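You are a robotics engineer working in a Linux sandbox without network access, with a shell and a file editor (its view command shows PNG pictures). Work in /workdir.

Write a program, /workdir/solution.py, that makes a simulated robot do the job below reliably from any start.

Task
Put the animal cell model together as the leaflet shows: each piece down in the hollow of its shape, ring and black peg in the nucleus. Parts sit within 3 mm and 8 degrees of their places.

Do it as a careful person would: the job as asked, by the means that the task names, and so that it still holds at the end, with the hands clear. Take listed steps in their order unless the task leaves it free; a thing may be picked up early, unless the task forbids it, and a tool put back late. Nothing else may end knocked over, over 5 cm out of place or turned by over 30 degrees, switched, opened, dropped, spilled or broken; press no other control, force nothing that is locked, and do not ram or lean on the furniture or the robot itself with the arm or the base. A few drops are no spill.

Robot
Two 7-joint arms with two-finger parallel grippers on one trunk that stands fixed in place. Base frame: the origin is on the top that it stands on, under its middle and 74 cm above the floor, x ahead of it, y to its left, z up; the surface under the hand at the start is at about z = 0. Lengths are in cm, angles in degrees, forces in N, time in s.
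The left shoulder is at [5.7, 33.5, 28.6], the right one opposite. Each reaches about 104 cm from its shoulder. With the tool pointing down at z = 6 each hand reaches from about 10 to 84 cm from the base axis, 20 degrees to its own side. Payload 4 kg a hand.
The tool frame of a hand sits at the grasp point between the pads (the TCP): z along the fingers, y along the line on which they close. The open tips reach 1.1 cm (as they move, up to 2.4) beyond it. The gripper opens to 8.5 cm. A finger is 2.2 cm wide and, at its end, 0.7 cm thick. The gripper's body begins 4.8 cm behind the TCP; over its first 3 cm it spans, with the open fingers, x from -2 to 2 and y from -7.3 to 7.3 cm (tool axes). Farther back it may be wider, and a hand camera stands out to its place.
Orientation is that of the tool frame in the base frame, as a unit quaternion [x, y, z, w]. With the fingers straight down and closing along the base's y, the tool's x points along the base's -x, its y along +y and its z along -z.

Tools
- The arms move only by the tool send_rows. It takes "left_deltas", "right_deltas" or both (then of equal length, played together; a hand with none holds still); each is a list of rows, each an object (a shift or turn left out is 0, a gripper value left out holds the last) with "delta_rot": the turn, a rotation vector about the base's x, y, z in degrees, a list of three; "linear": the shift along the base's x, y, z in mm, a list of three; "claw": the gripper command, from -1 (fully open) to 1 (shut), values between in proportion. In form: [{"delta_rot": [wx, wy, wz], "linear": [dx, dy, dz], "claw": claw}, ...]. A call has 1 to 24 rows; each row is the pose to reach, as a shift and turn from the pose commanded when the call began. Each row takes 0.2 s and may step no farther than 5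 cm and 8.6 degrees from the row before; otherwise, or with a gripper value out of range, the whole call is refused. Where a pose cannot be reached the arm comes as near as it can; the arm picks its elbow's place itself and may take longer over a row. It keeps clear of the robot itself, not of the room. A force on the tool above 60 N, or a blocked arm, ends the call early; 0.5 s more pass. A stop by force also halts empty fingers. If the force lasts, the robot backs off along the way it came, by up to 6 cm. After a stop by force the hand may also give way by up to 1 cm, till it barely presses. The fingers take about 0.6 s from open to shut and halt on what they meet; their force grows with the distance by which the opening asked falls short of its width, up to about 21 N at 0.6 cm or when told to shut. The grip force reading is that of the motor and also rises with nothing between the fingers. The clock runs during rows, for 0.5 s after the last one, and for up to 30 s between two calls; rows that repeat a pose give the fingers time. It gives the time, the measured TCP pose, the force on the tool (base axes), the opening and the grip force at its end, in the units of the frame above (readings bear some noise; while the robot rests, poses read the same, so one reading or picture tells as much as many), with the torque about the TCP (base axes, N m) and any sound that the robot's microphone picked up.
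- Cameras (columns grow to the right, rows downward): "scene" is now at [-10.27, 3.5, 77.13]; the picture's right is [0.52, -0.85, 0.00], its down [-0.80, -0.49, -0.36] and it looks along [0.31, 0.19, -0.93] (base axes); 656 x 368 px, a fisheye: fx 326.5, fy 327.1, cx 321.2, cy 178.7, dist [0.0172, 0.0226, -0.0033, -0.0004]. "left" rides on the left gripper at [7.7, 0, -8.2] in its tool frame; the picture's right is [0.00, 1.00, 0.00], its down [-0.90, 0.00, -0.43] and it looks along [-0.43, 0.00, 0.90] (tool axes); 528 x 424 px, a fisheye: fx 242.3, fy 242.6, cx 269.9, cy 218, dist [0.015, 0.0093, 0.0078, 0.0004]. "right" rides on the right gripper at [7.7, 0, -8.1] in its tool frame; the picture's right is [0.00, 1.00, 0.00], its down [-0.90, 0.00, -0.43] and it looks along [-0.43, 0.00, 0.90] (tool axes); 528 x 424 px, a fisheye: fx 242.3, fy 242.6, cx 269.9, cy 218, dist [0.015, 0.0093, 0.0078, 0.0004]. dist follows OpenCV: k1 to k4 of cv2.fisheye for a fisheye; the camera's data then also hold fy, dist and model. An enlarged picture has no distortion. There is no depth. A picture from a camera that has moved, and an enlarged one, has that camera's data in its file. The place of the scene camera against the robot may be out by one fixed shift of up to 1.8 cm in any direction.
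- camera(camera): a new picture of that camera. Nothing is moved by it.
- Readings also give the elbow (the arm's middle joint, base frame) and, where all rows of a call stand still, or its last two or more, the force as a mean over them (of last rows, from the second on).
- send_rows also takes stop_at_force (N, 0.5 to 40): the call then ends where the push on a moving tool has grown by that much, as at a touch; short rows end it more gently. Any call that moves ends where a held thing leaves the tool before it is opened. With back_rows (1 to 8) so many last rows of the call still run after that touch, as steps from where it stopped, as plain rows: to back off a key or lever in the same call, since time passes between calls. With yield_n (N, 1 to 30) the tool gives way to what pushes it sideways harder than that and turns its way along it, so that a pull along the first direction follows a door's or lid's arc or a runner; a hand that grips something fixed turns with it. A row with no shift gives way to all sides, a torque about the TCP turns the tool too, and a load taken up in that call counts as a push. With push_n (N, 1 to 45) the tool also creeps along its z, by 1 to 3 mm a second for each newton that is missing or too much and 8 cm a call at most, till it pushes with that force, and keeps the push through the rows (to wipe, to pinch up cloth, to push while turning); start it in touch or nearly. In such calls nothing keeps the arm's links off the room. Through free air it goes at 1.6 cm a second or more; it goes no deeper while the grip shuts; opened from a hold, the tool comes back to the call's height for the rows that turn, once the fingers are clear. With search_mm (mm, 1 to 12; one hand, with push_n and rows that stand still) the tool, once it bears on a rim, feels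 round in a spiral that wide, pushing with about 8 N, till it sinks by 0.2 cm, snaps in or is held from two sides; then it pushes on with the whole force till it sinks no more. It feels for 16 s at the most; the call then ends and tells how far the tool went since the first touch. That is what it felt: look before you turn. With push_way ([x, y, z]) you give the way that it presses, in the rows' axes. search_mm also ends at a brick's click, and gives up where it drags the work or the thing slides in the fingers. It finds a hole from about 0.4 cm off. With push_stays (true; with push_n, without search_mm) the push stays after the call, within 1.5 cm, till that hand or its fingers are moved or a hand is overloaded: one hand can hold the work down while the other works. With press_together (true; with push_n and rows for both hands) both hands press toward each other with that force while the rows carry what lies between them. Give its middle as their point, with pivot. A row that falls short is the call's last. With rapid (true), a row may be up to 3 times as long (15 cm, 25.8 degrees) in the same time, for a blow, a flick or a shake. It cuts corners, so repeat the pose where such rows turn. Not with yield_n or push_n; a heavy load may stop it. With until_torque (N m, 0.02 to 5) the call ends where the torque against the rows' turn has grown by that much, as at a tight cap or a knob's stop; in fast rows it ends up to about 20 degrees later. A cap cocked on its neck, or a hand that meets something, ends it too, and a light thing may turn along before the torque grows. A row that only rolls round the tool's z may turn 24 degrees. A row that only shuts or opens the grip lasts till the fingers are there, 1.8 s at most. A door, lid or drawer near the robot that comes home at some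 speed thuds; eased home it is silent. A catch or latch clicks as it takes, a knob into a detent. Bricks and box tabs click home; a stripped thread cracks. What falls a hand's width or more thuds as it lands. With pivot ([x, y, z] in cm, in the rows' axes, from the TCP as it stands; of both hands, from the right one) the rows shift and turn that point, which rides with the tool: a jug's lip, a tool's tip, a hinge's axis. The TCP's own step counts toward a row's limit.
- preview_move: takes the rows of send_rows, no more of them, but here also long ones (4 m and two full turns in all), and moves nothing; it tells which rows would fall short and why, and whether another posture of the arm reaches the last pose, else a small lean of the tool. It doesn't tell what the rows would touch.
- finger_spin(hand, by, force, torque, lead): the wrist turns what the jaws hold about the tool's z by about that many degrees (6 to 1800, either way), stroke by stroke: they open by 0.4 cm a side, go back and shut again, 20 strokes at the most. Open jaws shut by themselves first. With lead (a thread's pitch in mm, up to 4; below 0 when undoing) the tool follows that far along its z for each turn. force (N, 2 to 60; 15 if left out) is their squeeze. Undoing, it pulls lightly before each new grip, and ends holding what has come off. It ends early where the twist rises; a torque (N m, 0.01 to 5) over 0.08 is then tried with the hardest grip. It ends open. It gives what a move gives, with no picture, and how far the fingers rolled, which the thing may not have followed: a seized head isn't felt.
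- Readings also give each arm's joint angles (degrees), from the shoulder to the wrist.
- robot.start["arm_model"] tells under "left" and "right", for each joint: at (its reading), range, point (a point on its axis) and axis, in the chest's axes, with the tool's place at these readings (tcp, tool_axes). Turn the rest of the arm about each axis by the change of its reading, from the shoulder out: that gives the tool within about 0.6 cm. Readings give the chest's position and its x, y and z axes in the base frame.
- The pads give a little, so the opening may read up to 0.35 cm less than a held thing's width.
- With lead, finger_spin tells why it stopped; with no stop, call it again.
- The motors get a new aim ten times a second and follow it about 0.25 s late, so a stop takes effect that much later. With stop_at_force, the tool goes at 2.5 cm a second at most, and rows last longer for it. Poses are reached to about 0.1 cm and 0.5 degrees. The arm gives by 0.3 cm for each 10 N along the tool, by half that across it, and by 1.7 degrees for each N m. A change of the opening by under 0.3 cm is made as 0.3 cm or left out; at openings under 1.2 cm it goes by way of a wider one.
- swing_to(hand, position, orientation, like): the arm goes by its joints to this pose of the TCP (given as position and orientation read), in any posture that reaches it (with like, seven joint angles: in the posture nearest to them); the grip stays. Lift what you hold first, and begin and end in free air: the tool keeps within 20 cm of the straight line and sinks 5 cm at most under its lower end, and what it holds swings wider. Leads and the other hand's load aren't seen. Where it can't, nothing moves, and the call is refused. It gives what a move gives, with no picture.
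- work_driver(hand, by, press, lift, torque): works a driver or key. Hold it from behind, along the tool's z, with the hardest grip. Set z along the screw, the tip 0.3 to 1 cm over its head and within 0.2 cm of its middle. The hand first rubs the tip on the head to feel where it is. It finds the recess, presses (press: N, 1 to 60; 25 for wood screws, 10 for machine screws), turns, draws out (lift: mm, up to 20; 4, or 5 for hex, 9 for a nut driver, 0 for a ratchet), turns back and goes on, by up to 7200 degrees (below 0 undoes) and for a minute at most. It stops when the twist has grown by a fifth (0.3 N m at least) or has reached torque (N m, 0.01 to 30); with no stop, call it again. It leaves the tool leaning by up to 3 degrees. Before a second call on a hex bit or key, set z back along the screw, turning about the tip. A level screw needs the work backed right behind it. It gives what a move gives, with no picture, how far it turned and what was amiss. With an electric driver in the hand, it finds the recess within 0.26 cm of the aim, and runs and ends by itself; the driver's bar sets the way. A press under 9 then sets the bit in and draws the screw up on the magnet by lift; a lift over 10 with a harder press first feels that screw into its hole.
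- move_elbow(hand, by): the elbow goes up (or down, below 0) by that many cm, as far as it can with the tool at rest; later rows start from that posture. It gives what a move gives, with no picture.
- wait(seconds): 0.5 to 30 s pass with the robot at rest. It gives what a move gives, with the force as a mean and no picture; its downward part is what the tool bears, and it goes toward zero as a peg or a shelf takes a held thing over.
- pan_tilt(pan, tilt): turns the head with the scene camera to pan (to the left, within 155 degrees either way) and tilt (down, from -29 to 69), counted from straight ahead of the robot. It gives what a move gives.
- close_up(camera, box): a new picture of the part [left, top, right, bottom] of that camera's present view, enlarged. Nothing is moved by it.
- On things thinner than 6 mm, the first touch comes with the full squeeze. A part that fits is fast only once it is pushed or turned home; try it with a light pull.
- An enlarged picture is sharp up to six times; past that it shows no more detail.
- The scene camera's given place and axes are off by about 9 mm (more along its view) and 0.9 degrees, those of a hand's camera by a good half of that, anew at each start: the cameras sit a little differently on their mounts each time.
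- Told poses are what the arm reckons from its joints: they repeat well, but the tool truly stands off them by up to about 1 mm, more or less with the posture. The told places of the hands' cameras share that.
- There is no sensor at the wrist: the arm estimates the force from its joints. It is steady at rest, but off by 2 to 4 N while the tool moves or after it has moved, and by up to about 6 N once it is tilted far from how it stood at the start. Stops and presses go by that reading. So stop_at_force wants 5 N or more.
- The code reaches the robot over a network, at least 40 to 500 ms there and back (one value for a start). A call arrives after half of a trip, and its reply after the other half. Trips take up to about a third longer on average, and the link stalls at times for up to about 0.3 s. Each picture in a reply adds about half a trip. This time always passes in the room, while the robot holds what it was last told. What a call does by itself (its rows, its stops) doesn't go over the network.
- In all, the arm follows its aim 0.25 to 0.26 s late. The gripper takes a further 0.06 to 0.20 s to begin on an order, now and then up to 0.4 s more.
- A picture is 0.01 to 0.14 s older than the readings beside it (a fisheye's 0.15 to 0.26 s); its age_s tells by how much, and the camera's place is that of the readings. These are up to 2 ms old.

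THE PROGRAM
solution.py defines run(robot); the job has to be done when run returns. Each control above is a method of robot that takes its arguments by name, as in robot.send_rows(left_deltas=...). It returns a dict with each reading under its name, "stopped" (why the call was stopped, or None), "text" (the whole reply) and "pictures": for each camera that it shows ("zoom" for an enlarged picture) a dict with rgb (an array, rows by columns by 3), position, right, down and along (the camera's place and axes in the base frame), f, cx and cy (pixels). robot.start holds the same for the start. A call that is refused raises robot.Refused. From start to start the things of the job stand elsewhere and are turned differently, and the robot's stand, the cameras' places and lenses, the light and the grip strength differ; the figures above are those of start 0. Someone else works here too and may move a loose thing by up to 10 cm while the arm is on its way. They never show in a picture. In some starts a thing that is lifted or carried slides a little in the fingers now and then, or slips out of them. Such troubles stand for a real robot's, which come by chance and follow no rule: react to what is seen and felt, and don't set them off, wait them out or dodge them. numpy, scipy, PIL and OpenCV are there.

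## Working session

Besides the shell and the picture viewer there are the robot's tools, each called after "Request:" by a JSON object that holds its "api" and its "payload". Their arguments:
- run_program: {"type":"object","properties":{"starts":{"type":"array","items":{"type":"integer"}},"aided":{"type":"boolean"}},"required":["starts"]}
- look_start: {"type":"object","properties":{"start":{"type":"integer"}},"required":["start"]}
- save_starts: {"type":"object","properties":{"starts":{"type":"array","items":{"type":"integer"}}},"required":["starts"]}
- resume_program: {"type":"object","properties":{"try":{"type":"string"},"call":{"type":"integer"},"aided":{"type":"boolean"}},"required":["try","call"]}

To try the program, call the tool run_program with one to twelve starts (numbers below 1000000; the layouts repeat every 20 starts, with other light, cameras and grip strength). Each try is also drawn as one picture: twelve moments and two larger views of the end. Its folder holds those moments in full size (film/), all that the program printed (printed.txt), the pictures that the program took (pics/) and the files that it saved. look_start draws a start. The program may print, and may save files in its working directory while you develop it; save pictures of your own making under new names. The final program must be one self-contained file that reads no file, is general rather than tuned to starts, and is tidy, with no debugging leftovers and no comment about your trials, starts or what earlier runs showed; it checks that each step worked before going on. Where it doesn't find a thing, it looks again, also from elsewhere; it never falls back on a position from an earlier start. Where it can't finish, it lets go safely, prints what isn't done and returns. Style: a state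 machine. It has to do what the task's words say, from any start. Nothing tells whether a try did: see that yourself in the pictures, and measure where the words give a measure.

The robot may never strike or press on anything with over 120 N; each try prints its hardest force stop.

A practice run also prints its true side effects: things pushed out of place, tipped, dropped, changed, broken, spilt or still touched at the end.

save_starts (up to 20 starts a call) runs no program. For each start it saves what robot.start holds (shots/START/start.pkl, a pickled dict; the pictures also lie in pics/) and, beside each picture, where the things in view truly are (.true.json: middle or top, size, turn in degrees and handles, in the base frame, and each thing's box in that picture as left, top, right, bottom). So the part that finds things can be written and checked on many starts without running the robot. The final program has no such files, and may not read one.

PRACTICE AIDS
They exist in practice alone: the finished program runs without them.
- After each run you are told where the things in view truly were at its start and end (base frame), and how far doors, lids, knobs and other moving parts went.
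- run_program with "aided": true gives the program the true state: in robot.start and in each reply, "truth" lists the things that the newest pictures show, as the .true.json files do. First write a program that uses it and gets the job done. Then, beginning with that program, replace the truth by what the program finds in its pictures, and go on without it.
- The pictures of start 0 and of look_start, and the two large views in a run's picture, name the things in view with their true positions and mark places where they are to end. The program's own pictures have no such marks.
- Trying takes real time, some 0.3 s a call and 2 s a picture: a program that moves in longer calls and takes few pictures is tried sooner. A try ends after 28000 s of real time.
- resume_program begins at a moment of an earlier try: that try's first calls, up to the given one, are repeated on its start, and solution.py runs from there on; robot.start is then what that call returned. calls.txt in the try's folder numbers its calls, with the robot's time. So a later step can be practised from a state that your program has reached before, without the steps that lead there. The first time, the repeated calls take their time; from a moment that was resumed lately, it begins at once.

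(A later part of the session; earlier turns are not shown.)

```bash
cd /workdir && ls && wc -l src/*.py && cat src/i_job.py
```

```text
ba.py
cal0.pkl
cal0.py
collect.py
data.py
dev.py
e1.py
e2.py
e3.py
e4.py
e5.py
e6.py
e7.py
ed.py
fit0.py
geo1.py
geo2.py
geo3.py
kin0.py
lg.py
m.py
mk.py
mont.py
pics
rec.py
runs
shots
solution.py
src
src_010
src_011
start0
t1.py
t10.py
t11.py
t12.py
t13.py
t14.py
t15.py
t16.py
t17.py
t2.py
t3.py
t4.py
t5.py
t6.py
t7.py
t8.py
t9.py
t_body.py
t_cal.py
t_col.py
t_col2.py
t_dbg.py
t_fit.py
t_g.py
t_grip.py
t_leaf.py
t_ov.py
t_plan.py
t_re.py
t_res.py
t_slots.py
t_sv.py
tab.py
tab.txt
trace.py
v
xlib.py
   238 src/a_geom.py
   199 src/b_model.py
   377 src/c_view.py
   270 src/d_pieces.py
   256 src/f_scene.py
   334 src/g_arm.py
   294 src/h_plan.py
   533 src/i_job.py
  2501 total


# ---------------------------------------------------------------------------------------------
# The job
# ---------------------------------------------------------------------------------------------

class State(Enum):
    START = auto()
    FIND_BODY = auto()
    CALIBRATE = auto()
    SURVEY = auto()
    CHOOSE = auto()
    SEEK = auto()
    INSPECT = auto()
    PLAN = auto()
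    PUSH = auto()
    GRASP = auto()
    CARRY = auto()
    ALIGN = auto()
    INSERT = auto()
    CHECK = auto()
    SET_DOWN = auto()
    PUT_BACK = auto()
    DROPPED = auto()
    RECOVER = auto()
    REVIEW = auto()
    PARK = auto()
    DONE = auto()


class Job:
    """The state machine. Each state has a method of its name, which returns the next state."""
    TRIES_PER_PIECE, SEARCHES, REVIEWS, RECOVERIES, MOST_STEPS = 14, 4, 3, 12, 1500

    def __init__(self, robot):
        link = Link(robot)
        self.arm, self.idle = Arm(link, "right"), Arm(link, "left")
        self.scene = Scene([self.arm.shoulder, self.idle.shoulder])
        self.calibrated, self.handed_over, self.tumbled = set(), set(), set()
        self.overviews = []
        self.tries, self.searches = Counter(), Counter()
        self.body_searches = self.reviews = self.recoveries = 0
        self.kind = self.point = self.pose = self.move = self.in_hand = self.grip_width = None
        self.swapped = self.body_trusted = False
        self.misses = self.doubts = 0

    def run(self):
        state = State.START
        for _ in range(self.MOST_STEPS):
            try:
                state = getattr(self, state.name.lower())()
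            except Exception as trouble:
                print(f"{state.name} went wrong: {trouble!r}")
                state = State.DONE if state is State.PARK else State.RECOVER
            if state is State.DONE:
                break
        else:
            self.park()
        missing = [slot.kind.name for slot in SLOTS if slot not in self.scene.seated]
        print(f"Not in place: {', '.join(missing)}." if missing else "The cell model is complete.")

    # Finding the way about

    def start(self):
        self.idle.go_home(self.scene)
        self.arm.go_home(self.scene)
        return State.FIND_BODY

    def find_body(self):
        self.body_searches += 1
        if self.body_searches > 5 or not self.locate_body() or not self.locate_leaflet():
            return State.PARK
        return State.CALIBRATE

    def calibrate(self):
        arm, scene, sightings = self.arm, self.scene, []
        side = np.sign(arm.twist(arm.tool))
        for along, distance, slant, twist in ((0, 36, (-14, 8), 110), (9, 20, (0, 0), 30), (-9, 20, (0, 0), 30),
                                              (0, 22, (-12, -8), -70)):
            point = apply(scene.body, (along, 0, Body.TOP))
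            view = arm.look(scene, point, distance, distance / 2, slant, twist=side * twist)
            if view:
                fit = refine_body([view], scene.body, (), (1.2, 0.8, 0.5, 0.3, 0.15, 0.1), UNCALIBRATED)
                sightings += [(view, fit.pose)] * (fit.quality > 0.5)
        if len(sightings) < 3:
            return State.FIND_BODY
        camera, body, error = calibrate(sightings)
        if error > 0.035:
            return State.FIND_BODY
        arm.camera, scene.body = camera, body
        if not self.calibrated:
            scene.leaflet = search_leaflet([view.through(camera) for view in self.overviews])[0]
        self.calibrated.add(arm)
        self.take_in(sightings[0][0].through(camera))
        return State.SURVEY

    def survey(self):
        self.sweep((12, 0))
        if self.idle in self.calibrated:
            return State.CHOOSE
        self.swap()
        return State.CALIBRATE

    # Choosing the next piece and finding out how it lies

    def choose(self):
        scene = self.scene
        kinds = [kind for kind in scene.loose_kinds
                 if kind.host not in scene.loose_kinds and self.tries[kind] < self.TRIES_PER_PIECE * kind.count]
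        if not kinds:
            return State.REVIEW
        self.kind = kind = kinds[0]
        least = 0.45 if self.searches[kind] < self.SEARCHES - 1 else 0.15
        known = sorted((sighting for sighting in scene.sightings if sighting.kind is kind and sighting.weight > least),
                       key=lambda sighting: -sighting.weight)[:len(scene.vacant(kind))]
        if not known:
            return State.SEEK
        sighting = min(known, key=lambda s: np.linalg.norm(s.point - self.arm.tool[:3, 3]) + 40 * (s.weight < 0.7))
        scene.sightings.remove(sighting)
        return self.turn_to(sighting.point)

    def seek(self):
        """Looks for a missing piece: round the body, then all over the table from ever new sides."""
        scene, count = self.scene, self.searches[self.kind]
        self.searches[self.kind] += 1
        if count >= self.SEARCHES:
            self.tries[self.kind] = self.TRIES_PER_PIECE * self.kind.count
        elif count == 0:
            for along in (-14, 14):
                self.look_round(scene.body[:3, 3] + (along, 0, 2))
        else:
            for _ in range(2):
                self.sweep(((-12, 0), (0, 18), (0, -18))[count % 3], (0, 21, 41, 56))
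                self.swap()
        return State.CHOOSE

    def inspect(self):
        """Measures the piece from two sides, and from more where it lies or fits badly."""
        scene, kind = self.scene, self.kind
        self.tries[kind] += 1
        if self.tries[kind] > self.TRIES_PER_PIECE * kind.count:
            return State.CHOOSE
        self.arm.raise_elbow()
        slant = turn(Z_AXIS, 137 * self.doubts)[:2, 0] * min(14, 14 * self.doubts)
        self.doubts += 1
        views, blobs = [], []
        while len(blobs) < 2:
            blobs += self.sight(views, slant)
            if views[-1] is None:
                return self.lost() if self.swapped else self.hand_over()
            if len(views) > 2 * len(blobs):
                return self.lost()
        self.point, apart = meeting_point(blobs)
        if apart > 0.8 or not -0.5 < self.point[2] < 9:
            self.point = blobs[-1].view.on_level(blobs[-1].middle, 2.0)
            return self.lost()
        if BODY.plate.distance(apply(inverse(scene.body), self.point)) < 2 and not self.track_body(views):
            self.locate_body()
        fit = fit_piece(blobs, scene.solids(), kind in self.tumbled)
        lying = lean_of(fit.pose) > 45
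        if lying:
            self.tumbled.add(kind)
        if fit.quality < 0.6 or lying and not kind.reversible:
            for slant in [sign * 42 * unit(fit.pose[:2, 2]) for sign in (1, -1)] if lying else [(0, 0)]:
                blobs += self.sight(views, slant)
            fit = fit_piece(blobs, scene.solids(), kind in self.tumbled)
        if fit.quality < 0.4 or not scene.allows(kind.solid, fit.pose):
            return State.CHOOSE
        self.pose, self.doubts = levelled(kind, fit.pose), 0
        scene.forget(kind, self.pose)
        for slot in scene.vacant(kind):
            if scene.is_in(slot, self.pose):
                scene.seat(slot, self.pose)
                return State.CHOOSE
        scene.map_ground([blob.view for blob in blobs], (kind.solid, self.pose))
        return State.PLAN

    def plan(self):
        scene, kind, pose = self.scene, self.kind, self.pose
        move = plan_for_slot(scene, self.arm, kind, pose)
        if not self.swapped and kind not in self.handed_over and (move is None or move.cost > 9):
            rival = plan_for_slot(scene, self.idle, kind, pose, preview=False)
            if rival and rival.cost + 4 < (move.cost if move else 18):
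                return self.hand_over()
        taker = min((self.arm, self.idle), key=lambda arm: self.slot_discomfort(arm) + (arm is self.idle))
        self.move = move or plan_for_spot(scene, self.arm, taker, kind, pose)
        if self.move:
            return State.GRASP
        self.move = plan_for_push(scene, self.arm, kind, pose) if kind in self.handed_over else None
        if self.move:
            return State.PUSH
        if not self.swapped:
            return self.hand_over()
        self.tries[kind] += 3
        scene.remember(kind, self.point, 0.5)
        return State.CHOOSE

    # Moving a piece

    def push(self):
        """Pushes a piece out of a place where the open fingers cannot get at it."""
        arm, move, point = self.arm, self.move, self.move.pose[:3, 3]
        if arm.go(self.scene, above_pick(self.scene, self.kind.solid, move.pose, move.hold), opening=0):
            if arm.feel(move.pose @ move.hold.tool, 0.5):
                arm.feel(move.goal.pose @ move.hold.tool, 0.5, force=10)
                point = (arm.tool @ inverse(move.hold.tool))[:3, 3]
                arm.play([shifted(arm.tool, 0.6 * unit(move.pose[:3, 3] - point))])
            arm.back_out(6)
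        self.handed_over.discard(self.kind)
        return self.turn_to(point)

    def grasp(self):
        arm, scene, kind, move = self.arm, self.scene, self.kind, self.move
        if not arm.go(scene, above_pick(scene, kind.solid, move.pose, move.hold), opening=move.opening):
            return State.INSPECT
        view = arm.picture(move.pose[:3, 3], kind.solid.radius + 2)
        fit = refine_piece([view], kind, move.pose, scene.solids(),
                           leeway=(1, 1, 0.01, 0.1, 0.1, 10 if kind.symmetry else 0.1))
        shift, angle = separation(fit.pose, move.pose)
        if fit.quality < 0.35 or shift > 0.45 or angle > 7:
            return State.INSPECT
        move.pose = fit.pose
        pick = move.pose @ move.hold.tool
        arm.play([shifted(pick, way_out(pick) * ((arm.tool - pick)[:3, 3] @ way_out(pick)))])
        arm.feel(pick, 0.5)
        short = apply(inverse(pick), arm.tool[:3, 3])
        if np.linalg.norm(short) < 0.3:
            arm.grip(0)
            self.grip_width = arm.opening
            if abs(self.grip_width - move.hold.width + 0.1) < 0.45:
                self.in_hand = shifted(inverse(move.hold.tool), -short * (1, 0, 1))
                self.misses, self.body_trusted = 0, False
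                self.handed_over.discard(kind)
                arm.back_out(max(scene.carry_level - kind.solid.lowest(self.held), 2.0))
                return State.CARRY if self.holding() else State.DROPPED
            arm.grip(move.opening)
        arm.back_out(4)
        return State.INSPECT

    def carry(self):
        move = self.move
        if not self.bring(above_goal(self.scene, self.kind.solid, move.goal)):
            return State.PUT_BACK if self.holding() else State.DROPPED
        return State.ALIGN if move.goal.slot else State.SET_DOWN

    def align(self):
        """Brings the piece just over its hollow, measuring both in the same pictures."""
        arm, scene, move, solid = self.arm, self.scene, self.move, self.kind.solid
        for height in (0.7, 0.35):
            view = arm.picture(self.held[:3, 3] - (0, 0, 1), max(6.5, solid.radius + 1.5))
            if not self.holding():
                return State.DROPPED
            if not self.measure_held(view):
                return State.PUT_BACK
            body = scene.body
            tracked = self.track_body([view], [(solid, self.held)]) or self.body_trusted
            self.body_trusted = tracked or self.locate_body(opening=None)
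            move.goal.pose = scene.body @ inverse(body) @ move.goal.pose
            if not tracked:
                return State.CARRY if self.body_trusted else State.PUT_BACK
            hold = Hold(inverse(self.in_hand), move.hold.width)
            if not hand_fits(scene, solid, move.goal.pose, hold, move.release, -0.3):
                return State.PUT_BACK
            over = self.tool_at_goal(move.goal.slot.sunk + height)
            arm.play(straight(arm.tool, shifted(over, (0, 0, max(arm.tool[2, 3] - over[2, 3], 0))), 1.0))
            if not arm.feel(over, 0.5):
                return self.miss()
        return State.INSERT

    def insert(self):
        arm, rim = self.arm, self.move.goal.slot.sunk
        goal = self.tool_at_goal(0)
        arm.feel(goal, 0.25)
        if self.misses and rim - 0.45 < arm.tool[2, 3] - goal[2, 3] < rim + 0.3:
            arm.feel_round(0.4)
        if not self.holding():
            return State.DROPPED
        if arm.tool[2, 3] - goal[2, 3] > rim - 0.45:
            return self.miss()
        self.let_go(self.move.release)
        return State.CHECK

    def check(self):
        slot, scene = self.move.goal.slot, self.scene
        self.point = (scene.body @ slot.pose)[:3, 3]
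        view = self.arm.picture(self.point, max(6.5, self.kind.solid.radius + 1.5))
        return State.CHOOSE if self.confirm(slot, view) else State.INSPECT

    def set_down(self):
        """Sets the piece on its free spot, to be taken up afresh."""
        self.measure_held(self.arm.picture(self.held[:3, 3], self.kind.solid.radius + 2))
        goal = self.tool_at_goal(-0.25)
        self.arm.play([shifted(goal, (0, 0, self.arm.tool[2, 3] - goal[2, 3]))])
        if self.arm.feel(shifted(goal, (0, 0, 1.0)), 0.5):
            self.arm.feel(goal, 0.2, force=6)
        if not self.holding():
            return State.DROPPED
        point = self.held[:3, 3]
        self.let_go(self.move.release)
        return self.turn_to(point)

    def put_back(self):
        """Returns the piece to where it was taken, or failing that lowers it where it is."""
        move = self.move
        move.goal, move.release = Goal(move.pose), move.opening
        if not self.bring(above_goal(self.scene, self.kind.solid, move.goal)):
            if not self.holding():
                return State.DROPPED
            move.goal = Goal(shifted(self.held, (0, 0, -self.kind.solid.lowest(self.held))))
        return State.SET_DOWN

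    def dropped(self):
        print(f"The {self.kind.name} slipped from the fingers.")
        self.tumbled.add(self.kind)
        self.point = np.r_[self.held[:2, 3], 2.0]
        self.let_go(min(self.grip_width + 0.6, Gripper.FULL))
        return self.lost()

    def recover(self):
        """Goes on from a step that broke off."""
        self.recoveries += 1
        if self.recoveries > self.RECOVERIES:
            return State.PARK
        if self.holding():
            return State.PUT_BACK
        return State.CHOOSE if len(self.calibrated) == 2 else State.FIND_BODY

    # Finishing

    def review(self):
        """Looks the whole model over, and takes up again whatever is not in its place."""
        scene, wrong = self.scene, []
        self.reviews += 1
        if self.reviews > self.REVIEWS or not self.locate_body():
            return State.PARK
        for along in (-6.5, 6.5):
            view = self.arm.look(scene, apply(scene.body, (along, 0, 4)), 26, 11.5)
            shown = [slot for slot in scene.seated if slot.pose[0, 3] * along > 0]
            wrong += [slot for slot in shown if not self.confirm(slot, view)]
        for slot in wrong:
            del scene.seated[slot]
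            scene.remember(slot.kind, (scene.body @ slot.pose)[:3, 3], 1.0)
        if len(scene.seated) == len(SLOTS):
            return State.PARK
        self.tries, self.searches = Counter({kind: count // 2 for kind, count in self.tries.items()}), Counter()
        return State.CHOOSE

    def park(self):
        if self.holding():
            self.put_back()
            self.set_down()
        self.arm.go_home(self.scene)
        return State.DONE

    # Looking

    def locate_body(self, opening=Gripper.FULL):
        """Finds the body from high above, from one place after another."""
        for x, y in ((32, 5), (30, -12), (30, 22), (42, 5), (22, 5)):
            view = self.arm.look(self.scene, np.array([x, y, 2.0]), 46, 24, (8, 0), opening=opening)
            if view:
                body = refine_body([view], search_body(view), (), (0.8, 0.5, 0.3, 0.2)).pose
                solids = [(slot.kind.solid, body @ pose) for slot, pose in self.scene.seated.items()]
                fit = refine_body([view], body, solids, (0.4, 0.3, 0.2, 0.15), UNCALIBRATED)
                if fit.quality > 0.5 and fit.count > 50:
                    self.scene.body = refine_body([view], body, solids, (0.8, 0.4, 0.3, 0.2)).pose
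                    self.overviews = [view]
                    return True
        print("The cell body was not found.")
        return False

    def locate_leaflet(self):
        """Finds the leaflet in the overview, or else in views of the far side of the table."""
        gains = self.arm.camera.gains * colour_gains(self.overviews, self.scene.body)
        camera = Camera(self.arm.camera.correction, gains)
        for y in (5, -15, 25, None):
            leaflet, share = search_leaflet([view.through(camera) for view in self.overviews])
            if share > 0.4:
                self.scene.leaflet = leaflet
                return True
            if y is not None:
                self.overviews += filter(None, [self.arm.look(self.scene, np.array([52.0, y, 6]), 46, 26, (-22, 0))])
        print("The leaflet was not found.")
        return False

    def take_in(self, view):
        if view:
            self.scene.notice(view)
            self.scene.map_ground([view])

    def sweep(self, slant, rows=(21, 41)):
        """Looks over the arm's own side of the table."""
        for aside in rows:
            middle = np.array([33, self.scene.body[1, 3] + np.sign(self.arm.shoulder[1]) * aside, 1])
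            view = self.arm.look(self.scene, middle, 38, 22, slant)
            if view:
                self.take_in(view)
                for along in (-11, 11):
                    self.take_in(self.arm.picture(middle + (along, 0, 0), 14))

    def look_round(self, point):
        view = self.arm.look(self.scene, point, 33, 16)
        self.take_in(view)
        return view

    def sight(self, views, slant):
        """The piece's blob, if any, in one more view from near, which is added to the views."""
        half = max(7, self.kind.solid.radius + 2.7)
        views.append(self.arm.look(self.scene, self.point, 21, half, slant, filter(None, views)))
        for again in (True, False):
            blobs = self.scene.blobs(views[-1], [self.kind]) if views[-1] else []
            blobs = [blob for blob in blobs if blob.misses(self.point) < 5 and blob.weight > 0.05]
            if not blobs:
                return []
            blob = max(blobs, key=lambda blob: blob.weight - 0.12 * blob.misses(self.point))
            centred, point = blob.misses(self.point) < 2, blob.view.on_level(blob.middle, self.point[2])
            if len(views) == 1:
                self.point = point
            if blob.whole and centred or not again:
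                return [blob]
            views[-1] = self.arm.picture(point, half)

    def track_body(self, views, solids=()):
        """Measures the body afresh in views from near. Tells whether it is still about where it was."""
        views = [view for view in views if view]
        fits = [self.scene.fit_body(views, solids)]
        if fits[0].count < 30 or fits[0].quality < 0.6:
            wide = self.arm.picture(views[-1].on_level(views[-1].size * (0.5, 0.3), Body.TOP), 20)
            fits.append(self.scene.fit_body(views + [wide], solids))
        fits = [fit for fit in fits if fit.quality > 0.5 and fit.count >= 20]
        if fits:
            self.scene.body = fits[-1].pose
        return bool(fits)

    def lost(self):
        """Looks round the place where the piece was last thought to be."""
        self.scene.sightings = [s for s in self.scene.sightings
                                if s.kind is not self.kind or np.linalg.norm(s.point[:2] - self.point[:2]) > 12]
        self.look_round(self.point)
        return State.CHOOSE

    def confirm(self, slot, view):
        """Whether a piece sits in its slot, by this view or else by two more from near."""
        scene, kind = self.scene, slot.kind
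        spin = 10 if kind.symmetry else 0.1

        def seen_in(views, leeway, least):
            if not all(views) or not self.track_body(views, [(kind.solid, scene.body @ slot.pose)]):
                return False
            place, others = scene.body @ slot.pose, scene.solids(slot)
            fits = [refine_piece(views, kind, place, others, reaches, leeway=(*leeway, spin))
                    for reaches in ((0.2, 0.12, 0.08, 0.06), (0.4, 0.25, 0.15, 0.08, 0.06))]
            fit = max(fits, key=lambda fit: fit.quality)
            if fit.quality < least or not scene.is_in(slot, fit.pose):
                return False
            if shows_top(views, kind, fit.pose, others) is False:
                return False
            scene.seat(slot, fit.pose)
            return True

        if seen_in([view], (1, 1, 0.01, 0.1, 0.1), 0.55):
            return True
        views = []
        for _ in range(2):
            views.append(self.arm.look(scene, (scene.body @ slot.pose)[:3, 3], 19, 7, unlike=filter(None, views)))
        return seen_in(views, (1, 1, 1, 5, 5), 0.4)

    # Choosing and changing hands

    def slot_discomfort(self, arm):
        return min(arm.discomfort((self.scene.body @ slot.pose)[:3, 3]) for slot in self.scene.vacant(self.kind))

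    def turn_to(self, point):
        """Takes up the piece at this point with the arm that suits it best."""
        self.point, self.swapped = point, False
        active, idle = (arm.discomfort(point) + self.slot_discomfort(arm) for arm in (self.arm, self.idle))
        if idle + 2 < active:
            self.swap()
        return State.INSPECT

    def swap(self):
        self.arm.go_home(self.scene)
        self.arm, self.idle = self.idle, self.arm

    def hand_over(self):
        self.swap()
        self.swapped = True
        self.handed_over.add(self.kind)
        return State.INSPECT

    # The piece in the hand

    @property
    def held(self):
        return self.arm.tool @ self.in_hand

    def holding(self):
        return self.in_hand is not None and self.arm.opening > max(self.grip_width - 0.5, 0.6)

    def measure_held(self, view):
        """Measures how the piece sits in the fingers. Tells whether that could be made out."""
        fit = refine_held(view, self.kind, self.held, self.scene.solids())
        if fit.quality > 0.45:
            self.in_hand = inverse(self.arm.tool) @ fit.pose
        return fit.quality > 0.45

    def miss(self):
        """Lifts the piece off what it met, to try once more or to give it up."""
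        self.misses, self.body_trusted = self.misses + 1, False
        self.arm.back_out(1.5 if self.misses < 3 else 3)
        return State.ALIGN if self.misses < 3 else State.PUT_BACK

    def tool_at_goal(self, height):
        """The tool's pose with the piece this high over its goal."""
        goal, offset = self.move.goal, np.array([0, 0, height], float)
        if goal.slot and goal.slot.kind.host:
            host = Slot(goal.slot.kind.host, 0)
            offset += 0.7 * self.scene.body[:3, :3] @ (self.scene.seated[host] - host.pose)[:3, 3]
        return shifted(goal.pose, offset) @ inverse(self.in_hand)

    def bring(self, pose):
        """Carries the piece to a pose. Tells whether it is there, still in the hand."""
        load = apply(self.in_hand, self.kind.solid.surface[::3])
        return self.arm.go(self.scene, pose @ inverse(self.in_hand), load, CARRY_PACE) and self.holding()

    def let_go(self, opening):
        self.arm.grip(opening)
        self.in_hand = None
        self.arm.back_out(4)


def run(robot):
    Job(robot).run()
```

```bash
cd /workdir && cat src/a_geom.py src/b_model.py
```

```text
"""Assemble the animal cell model in the order of its leaflet.

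Lengths are in cm. A pose is a 4 x 4 matrix in the base frame unless its name says otherwise.
"""
from collections import Counter
from dataclasses import dataclass, field
from enum import Enum, auto
from functools import cached_property, lru_cache, partial
from itertools import product
from operator import itemgetter

import cv2
import numpy as np
from scipy import ndimage
from scipy.interpolate import CubicSpline
from scipy.optimize import least_squares
from scipy.spatial.transform import Rotation

# ---------------------------------------------------------------------------------------------
# Rigid motions
# ---------------------------------------------------------------------------------------------

X_AXIS, Y_AXIS, Z_AXIS = np.eye(3)


def unit(v):
    v = np.asarray(v, float)
    return v / np.maximum(np.linalg.norm(v, axis=-1, keepdims=True), 1e-12)


def turn(axis, degrees):
    return cv2.Rodrigues(unit(axis) * np.radians(degrees))[0]


def rotation_vector(matrix):
    return cv2.Rodrigues(np.ascontiguousarray(matrix))[0].ravel()


def angle_between(a, b):
    return float(np.degrees(np.arccos(np.clip(unit(a) @ unit(b), -1, 1))))


def shortest_turn(a, b):
    """The rotation that takes direction a to direction b."""
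    axis = np.cross(a, b)
    if np.linalg.norm(axis) < 1e-9:
        axis = np.cross(a, X_AXIS if abs(a[0]) < 0.9 else Y_AXIS)
    return turn(axis, angle_between(a, b))


def make_pose(rotation=np.eye(3), position=(0, 0, 0)):
    pose = np.eye(4)
    pose[:3, :3], pose[:3, 3] = rotation, position
    return pose


def flat_pose(x, y, z, yaw):
    return make_pose(turn(Z_AXIS, yaw), (x, y, z))


def inverse(pose):
    return make_pose(pose[:3, :3].T, -pose[:3, :3].T @ pose[:3, 3])


def apply(pose, points):
    return np.asarray(points) @ pose[:3, :3].T + pose[:3, 3]


def shifted(pose, shift):
    return make_pose(pose[:3, :3], pose[:3, 3] + shift)


def nudged(pose, step):
    """The pose shifted by step[:3] and turned about its own origin by step[3:] (radians)."""
    return make_pose(cv2.Rodrigues(np.array(step[3:], float))[0] @ pose[:3, :3], pose[:3, 3] + step[:3])


def difference(pose, origin):
    """The step with which nudged() takes origin to pose."""
    return np.r_[pose[:3, 3] - origin[:3, 3], rotation_vector(pose[:3, :3] @ origin[:3, :3].T)]


def bearing_of(vectors):
    return np.degrees(np.arctan2(vectors[..., 1], vectors[..., 0]))


def yaw_of(pose):
    return float(bearing_of(pose[:3, 0]))


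def lean_of(pose):
    return angle_between(pose[:3, 2], Z_AXIS)


def wrapped(degrees):
    return (degrees + 180) % 360 - 180


def at_height(points, z):
    return np.c_[points, np.broadcast_to(z, len(points))]


# ---------------------------------------------------------------------------------------------
# Outlines and solids
# ---------------------------------------------------------------------------------------------

def oval(a, b, count=48):
    t = np.linspace(0, 2 * np.pi, count, endpoint=False)
    return np.c_[a * np.cos(t), b * np.sin(t)]


def bent_bar(radius, half_angle, half_width):
    """A bar with round ends along an arc through the origin, about the centre (0, -radius)."""
    half = np.radians(half_angle)
    arc = np.linspace(-half, half, int(radius * half * 5) + 2)
    cap = np.linspace(0, np.pi, 14)[1:-1]
    way = lambda t: np.c_[np.sin(t), np.cos(t)]
    parts = [(radius + half_width) * way(arc),
             radius * way(arc[-1:]) + half_width * way(half + cap),
             (radius - half_width) * way(arc[::-1]),
             radius * way(arc[:1]) + half_width * way(np.pi - half + cap)]
    return np.vstack(parts)[::-1] - (0, radius)


def mirrored(half):
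    """Completes an anticlockwise outline from its half at positive x."""
    half = np.array(half, float)
    return np.vstack([half, (half[half[:, 0] > 0] * (-1, 1))[::-1]])


class Outline:
    """An anticlockwise polygon, cut into short sides, with a table of signed distances."""
    CELL = 0.025
    BORDER = 1.0

    def __init__(self, corners, side=0.25):
        corners = np.array(corners, float)
        self.points = np.vstack([
            np.linspace(a, b, int(np.ceil(np.linalg.norm(b - a) / side)), endpoint=False)
            for a, b in zip(corners, np.roll(corners, -1, 0))])
        following = np.roll(self.points, -1, 0)
        self.middles = (self.points + following) / 2
        self.tangents = unit(following - self.points)
        self.normals = self.tangents[:, ::-1] * (1, -1)
        self.origin = corners.min(0) - self.BORDER
        size = ((corners.max(0) + self.BORDER - self.origin) / self.CELL).astype(int) + 1
        inside = np.zeros(size[::-1], np.uint8)
        cv2.fillPoly(inside, [np.round((corners - self.origin) / self.CELL * 16).astype(np.int32)], 1, shift=4)
        inward = cv2.distanceTransform(inside, cv2.DIST_L2, cv2.DIST_MASK_PRECISE)
        outward = cv2.distanceTransform(1 - inside, cv2.DIST_L2, cv2.DIST_MASK_PRECISE)
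        self.table = np.where(inside > 0, 1 - inward, outward) * self.CELL

    def distance(self, points):
        cells = (points[..., :2] - self.origin) / self.CELL
        nearest = np.clip(cells, 0, np.array(self.table.shape[::-1]) - 1)
        index = (nearest + 0.5).astype(int)
        beyond = np.linalg.norm(cells - nearest, axis=-1) * self.CELL
        return self.table[index[..., 1], index[..., 0]] + 0.7 * beyond


class Prism:
    """A piece's solid: an outline drawn up along z and chamfered, with the origin at half height.

    A bore is given by the radius of its lip and by its depth.
    """
    FOOT_CHAMFER = 0.12

    def __init__(self, corners, height, chamfer, bore=None):
        self.outline = outline = Outline(corners)
        self.height, self.chamfer, self.bore = height, chamfer, bore
        half, foot = height / 2, self.FOOT_CHAMFER
        self.radius = float(np.hypot(np.linalg.norm(outline.points, axis=1).max(), half))
        self.thickness = min(height, -2 * float(outline.table.min()))
        levels = [(foot, -half), (0, foot - half), (0, half - chamfer), (chamfer, half)]
        wall, up = at_height(outline.normals, 0), np.tile(Z_AXIS, (len(outline.normals), 1))
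        faces = [-up, unit(wall - up), wall, unit(wall + up), up]
        edges, hull = [], []
        for k, (inset, z) in enumerate(levels):
            ring = outline.middles - inset * outline.normals
            keep = outline.distance(ring) < 0.03 - inset
            hull.append(at_height(ring if inset else outline.points, z)[keep])
            edges.append([part[keep] for part in (at_height(ring, z), at_height(outline.tangents, 0),
                                                  faces[k], faces[k + 1])])
        for z in np.arange(0.3 - half, half - chamfer - 0.05, 0.25):
            edges.append([at_height(outline.points, z), up, np.roll(wall, 1, 0), wall])
        if bore:
            way = oval(1, 1, 28)
            out, along = at_height(way, 0), at_height(way[:, ::-1] * (-1, 1), 0)
            ends = (1, -1) if bore[1] >= height else (1,)
            for end in ends:
                face = np.tile(end * Z_AXIS, (len(way), 1))
                edges.append([at_height(way * bore[0], end * half), along, face, unit(face - out)])
        self.hull = np.vstack(hull)
        self.points, self.tangents, self.face_a, self.face_b = (np.vstack(part) for part in zip(*edges))
        self.sharp = (self.face_a * self.face_b).sum(1) < 0.8
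        self.surface = np.vstack([self.hull[::2], at_height(outline.points[::2], 0)])

    def distance(self, points):
        """Roughly the signed distance of points, given in the piece's frame, from its surface."""
        side, z, half = self.outline.distance(points), points[..., 2], self.height / 2
        end = np.abs(z) - half
        bevel = (side + end + np.where(z > 0, self.chamfer, self.FOOT_CHAMFER)) * 0.707
        result = np.maximum(np.maximum(side, end), bevel)
        if self.bore:
            radial = self.bore[0] - 0.08 - np.linalg.norm(points[..., :2], axis=-1)
            floor = z - (half - self.bore[1]) if self.bore[1] < self.height else np.inf
            result = np.maximum(result, np.minimum(radial, floor))
        return result

    def edges_from(self, eye, creases=True):
        """The edges that an eye (in the piece's frame) sees: indices, and which are silhouette."""
        sight = unit(eye - self.points)
        a, b = (sight * self.face_a).sum(1), (sight * self.face_b).sum(1)
        contour = a * b < 0
        crease = creases & self.sharp & (a > 0.15) & (b > 0.15)
        index = np.flatnonzero(contour | crease)
        steps = np.arange(0.25, 2 * self.radius, 0.35)[:, None]
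        rays = sight[index, None] * steps
        seen = self.distance(self.points[index, None] + rays).min(1) > -0.04
        free = self.distance(self.points[index, None] - rays).min(1) > -0.04
        silhouette = contour[index] & free
        keep = seen & (silhouette | creases)
        return index[keep], silhouette[keep]

    def height_of_middle(self, up):
        """How high the centre of mass is when the piece lies on its side with this direction up."""
        middle = np.argwhere(self.outline.table < 0).mean(0)[::-1] * Outline.CELL + self.outline.origin
        return ((middle - self.outline.points) @ up[..., :2].T).max(0)

    @cached_property
    def rests(self):
        """The directions, in the piece's frame, that point up when it lies still on one of its sides."""
        ups = at_height(oval(1, 1, 180), 0)
        height = self.height_of_middle(ups)
        return ups[height <= ndimage.minimum_filter1d(height, 15, mode="wrap") + 0.004]

    def lowest(self, pose):
        return float(apply(pose, self.hull)[:, 2].min())


# ---------------------------------------------------------------------------------------------
# The kit: its pieces, and the body with their hollows
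# ---------------------------------------------------------------------------------------------

@dataclass(eq=False)
class Kind:
    """One sort of piece.

    tint: the range of its hue in degrees, and its least saturation at the ends and in the middle of that
    range; none for the black and the white piece.
    symmetry: in how many turns about its axis it fits its hollow (0: in any).
    grips: where to pinch it, as (x, y, direction of closing in degrees); none for round pieces.
    end_grips: more of them, not for setting it into its hollow.
    hollows: (x, y, turn in degrees) in the body's frame. host: the kind whose bore takes it instead.
    """
    name: str
    solid: Prism
    tint: tuple
    symmetry: int
    hollows: tuple = ()
    grips: tuple = ()
    end_grips: tuple = ()
    host: "Kind" = None
    marked: bool = False
    reversible: bool = False

    @property
    def count(self):
        return len(self.hollows) or 1


SMOOTH_OUTLINE = [
    (2.35, -1.38), (2.32, -1.1), (2.21, -0.9), (1.72, -0.27), (1.65, -0.06), (1.7, 0.14), (2.23, 0.93),
    (2.33, 1.18), (2.34, 1.42), (2.22, 1.73), (2.0, 1.93), (1.71, 2.02), (1.46, 2.0), (1.26, 1.9),
    (1.08, 1.73), (0.7, 1.19), (0.46, 1.0), (0.2, 0.93), (-0.5, 1.1), (-1.65, 1.09), (-1.98, 1.0),
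    (-2.24, 0.78), (-2.35, 0.4), (-2.26, 0.04), (-2.03, -0.2), (-1.7, -0.31), (-0.59, -0.32),
    (0.01, -0.53), (0.22, -0.69), (1.12, -1.77), (1.38, -1.96), (1.71, -2.02), (2.0, -1.94), (2.24, -1.7)]
GOLGI_OUTLINE = mirrored([
    (0, -1.47), (0.4, -1.5), (0.97, -1.62), (1.2, -1.57), (1.35, -1.46), (1.55, -1.13), (1.82, -0.89),
    (2.02, -0.58), (2.3, -0.34), (2.52, -0.01), (2.79, 0.24), (2.89, 0.5), (2.83, 0.76), (2.68, 0.92),
    (2.07, 1.24), (1.55, 1.41), (0.92, 1.55), (0.35, 1.62)])
CENTROSOME_OUTLINE = [(-1.3, -1.3), (1.3, -1.3), (1.5, -1.1), (1.5, 1.1), (1.3, 1.3), (0.4, 1.3), (0.2, 1.1),
                      (0.2, 0), (-1.3, 0), (-1.5, -0.2), (-1.5, -1.1)]

NUCLEUS = Kind("nucleus", Prism(oval(2.8, 2.8, 64), 2.4, 0.15, bore=(2.19, 0.8)), (252, 300, 0.3, 0.3), 0,
               hollows=((-1.78, 0.57, 0),))
RING = Kind("chromatin ring", Prism(oval(2, 2), 1.9, 0.12, bore=(0.99, 1.9)), (250, 345, 0.075, 0.075), 0,
            host=NUCLEUS, reversible=True)
PEG = Kind("black peg", Prism(oval(0.8, 0.8, 32), 3.2, 0.12), (), 0, host=RING, reversible=True)
ROUGH = Kind("rough reticulum", Prism(bent_bar(5.6, 54.9, 1.1), 2.6, 0.2), (200, 238, 0.3, 0.3), 1,
             hollows=((-4.63, 5.38, 30.6),), grips=((0, 0, 90), (1.45, -0.19, 75), (-1.45, -0.19, 105)),
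             end_grips=((4.35, -2.08, 39), (-4.35, -2.08, 141)), marked=True)
SMOOTH = Kind("smooth reticulum", Prism(SMOOTH_OUTLINE, 2.6, 0.2), (152, 195, 0.3, 0.24), 1,
              hollows=((5.11, 5.32, 0.3),), grips=((-1.6, 0.39, 90), (1.64, 0, 90), (0, 0.2, 171)), marked=True)
GOLGI = Kind("golgi body", Prism(GOLGI_OUTLINE, 2.6, 0.2), (39, 68, 0.5, 0.36), 1,
             hollows=((5.47, -0.94, -99.4),), grips=((0, 0, 90), (0, 0.5, 0)), marked=True)
CENTROSOME = Kind("centrosome", Prism(CENTROSOME_OUTLINE, 2.6, 0.2), (-8, 11, 0.6, 0.36), 1,
                  hollows=((-3.92, -5.82, 15.6),), grips=((0, -0.65, 0), (0.85, 0, 90), (0, 0, 43)), marked=True)
MITOCHONDRION = Kind("mitochondrion", Prism(bent_bar(3.6, 21.3, 0.95), 2.6, 0.2), (12, 30, 0.62, 0.35), 1,
                     hollows=((10.71, 1.74, -64.4), (1.53, -7.7, 185.6), (-11.86, -1.57, 100.7)),
                     grips=((0, 0, 90), (0, -0.25, 0)), marked=True)
LYSOSOME = Kind("lysosome", Prism(oval(1.05, 1.05, 32), 2.6, 0.4), (98, 142, 0.31, 0.31), 0,
                hollows=((10.69, -3.5, 0), (-9.94, 5.08, 0)))
VACUOLE = Kind("vacuole", Prism(oval(1.875, 1.25), 2.6, 0.2), (), 2,
               hollows=((-8.72, -5.82, -34.2),), grips=((0, 0, 90), (0, 0, 0)))
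PEROXISOME = Kind("peroxisome", Prism(oval(1.25, 1.25, 6), 2.6, 0.2), (315, 352, 0.3, 0.3), 6,
                  hollows=((6.91, -6.24, 10.6),), grips=((0, 0, 30), (0, 0, 90), (0, 0, 150)), marked=True)
LEAFLET_ORDER = (NUCLEUS, RING, PEG, ROUGH, SMOOTH, GOLGI, CENTROSOME, MITOCHONDRION, LYSOSOME,
                 VACUOLE, PEROXISOME)

BOARD_TOP = 0.6


class Body:
    """The oval cell body. Its frame has its origin on the table under its middle."""
    TOP, FLOOR = 3.3, 2.4
    LIP, PLAY, RIM = 0.19, 0.11, 0.48
    radius = 16.0
    RADII = [14.45, 13.84, 12.83, 11.95, 11.33, 10.9, 10.58, 10.36, 10.23, 10.2, 10.3, 10.56, 11.0, 11.63,
             12.44, 13.31, 13.99, 14.32, 14.49, 14.7, 14.66, 14.08, 13.13, 12.15, 11.35, 10.79, 10.47, 10.34,
             10.38, 10.56, 10.86, 11.28, 11.83, 12.55, 13.42, 14.23]

    def __init__(self):
        radius = CubicSpline(np.linspace(0, 2 * np.pi, 37), self.RADII + self.RADII[:1], bc_type="periodic")
        t = np.linspace(0, 2 * np.pi, 160, endpoint=False)
        self.plate = Outline(radius(t)[:, None] * oval(1, 1, len(t)), side=1.0)
        points, outward = [self.plate.middles], [self.plate.normals]
        cell = self.plate.CELL
        grid = np.dstack(np.meshgrid(*(np.arange(n) for n in self.plate.table.shape[::-1])))
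        self.hollow_table = np.full(self.plate.table.shape, 1.0, np.float32)
        for kind in LEAFLET_ORDER:
            outline = kind.solid.outline
            for x, y, yaw in kind.hollows:
                rotation = turn(Z_AXIS, yaw)[:2, :2]
                lip = outline.middles + self.LIP * outline.normals
                keep = np.flatnonzero(outline.distance(lip) > self.LIP - 0.03)[::2]
                points.append(lip[keep] @ rotation.T + (x, y))
                outward.append(-outline.normals[keep] @ rotation.T)
                low, high = ((f(points[-1], 0) - self.plate.origin) / cell for f in (np.min, np.max))
                part = np.s_[max(int(low[1]) - 25, 0):int(high[1]) + 25, max(int(low[0]) - 25, 0):int(high[0]) + 25]
                local = (grid[part] * cell + self.plate.origin - (x, y)) @ rotation
                self.hollow_table[part] = np.minimum(self.hollow_table[part], outline.distance(local))
        self.edge_points = at_height(np.vstack(points), self.TOP)
        self.edge_outward = at_height(np.vstack(outward), 0)
        self.on_lip = np.arange(len(self.edge_points)) >= len(self.plate.middles)

    def from_hollows(self, points):
        """The signed distance from the outlines of the pieces in their places, up to about 0.5 cm."""
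        cells = ((points[..., :2] - self.plate.origin) / self.plate.CELL + 0.5).astype(int)
        cells = np.clip(cells, 0, np.array(self.hollow_table.shape[::-1]) - 1)
        return self.hollow_table[cells[..., 1], cells[..., 0]]

    def distance(self, points):
        z = points[..., 2]
        block = np.maximum(self.plate.distance(points) - self.RIM, z - self.TOP)
        return np.maximum(block, np.minimum(self.PLAY - self.from_hollows(points), z - self.FLOOR))


BODY = Body()


class Leaflet:
    """The leaflet on its stand. Its frame: origin at the middle of its front edge, x toward its back."""
    WIDTH, HEIGHT, RUN = 42.0, 26.5, 14.6

    @classmethod
    def on_face(cls, across, up):
        """Points on its face, so far to the left of its middle and up from its front edge."""
        return np.outer(across, Y_AXIS) + np.outer(up, unit((cls.RUN, 0, cls.HEIGHT)))

    @classmethod
    def distance(cls, points):
        x, y, z = np.moveaxis(points, -1, 0)
        front = (cls.RUN * z - cls.HEIGHT * x) / np.hypot(cls.RUN, cls.HEIGHT)
        return np.maximum.reduce([front, np.abs(y) - cls.WIDTH / 2, z - cls.HEIGHT, x - 20, -x])


def box_points(low, high, spacing):
    """Points on the surface of a box."""
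    axes = [np.linspace(a, b, int(np.ceil((b - a) / spacing)) + 1) for a, b in zip(low, high)]
    points = np.stack(np.meshgrid(*axes), -1).reshape(-1, 3)
    return points[(np.isclose(points, low) | np.isclose(points, high)).any(1)]


class Gripper:
    """The hand as boxes in its tool frame, for an opening in cm."""
    FULL = 8.5
    PAD_HALF_WIDTH = 1.1

    @staticmethod
    def reach(opening):
        """How far the finger tips stand beyond the tool's origin."""
        return float(np.sqrt(5.75 ** 2 - (opening / 2 - 0.56) ** 2) - 3.32)

    @classmethod
    def finger_boxes(cls, opening):
        tip, y = cls.reach(opening), opening / 2
        boxes = np.array([
            [(-1.1, y, tip - 3.75), (1.1, y + 0.75, tip)],
            [(-0.7, y, tip - 3.75), (0.7, y + 1.1, tip - 0.62)],
            [(-0.7, y, tip - 3.75), (0.7, y + 1.3, tip - 0.95)],
            [(-1.4, y, tip - 5.8), (1.4, y + 2.0, tip - 3.3)],
            [(-1.4, y, tip - 5.8), (1.4, y + 3.1, tip - 4.2)],
            [(-2.0, 0.5, -9.5), (2.0, max(6.8, y + 3.1), tip - 5.2)]])
        other = np.sort(boxes * (1, -1, 1), axis=1)
        return np.vstack([boxes, other])

    PALM_BOXES = np.array([
        [(-3.8, -4.3, -14.0), (3.8, 4.3, -6.2)],
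        [(-4.7, -4.7, -32.0), (4.7, 4.7, -14.0)],
        [(-6.0, -3.8, -15.0), (-3.0, 3.8, -8.4)],
        [(3.0, -2.4, -14.5), (10.2, 2.4, -8.2)],
        [(3.0, -4.8, -26.0), (8.5, 4.8, -17.0)]])

    HULL = np.vstack([box_points(*box, 4.0) for box in PALM_BOXES]
                     + [box_points((-2, -7.3, -8), (2, 7.3, -1.5), 3.0),
                        box_points((-1.1, -5, -1.5), (1.1, 5, 1.2), 2.5),
                        box_points((-1.1, -2.5, 1.2), (1.1, 2.5, 2.4), 2.5)])

    @classmethod
    @lru_cache(maxsize=None)
    def points(cls, opening):
        """Points on the hand's surface, and how much room each wants beyond that of the pads."""
        spacing = [0.45, 0.8, 0.8, 1.2, 1.2, 2.0] * 2 + [2.0, 3.0, 2.0, 2.0, 3.0]
        room = [0, 0, 0, 0.1, 0.1, 0.3] * 2 + [0.5] * 5
        boxes = np.vstack([cls.finger_boxes(opening), cls.PALM_BOXES])
        parts = [box_points(*box, step) for box, step in zip(boxes, spacing)]
        return np.vstack(parts), np.repeat(room, [len(part) for part in parts])

    @classmethod
    def hides(cls, eye, points, opening, margin=0.1):
        """Whether the hand stands between an eye and these points, all in the tool frame."""
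        boxes = np.vstack([cls.finger_boxes(opening), cls.PALM_BOXES[:1]])
        ray = (points - eye)[:, None, :] + 1e-9
        a, b = (boxes[:, 0] - margin - eye) / ray, (boxes[:, 1] + margin - eye) / ray
        enter, leave = np.minimum(a, b).max(2), np.maximum(a, b).min(2)
        return ((enter < leave) & (enter < 1) & (leave > 0)).any(1)
```

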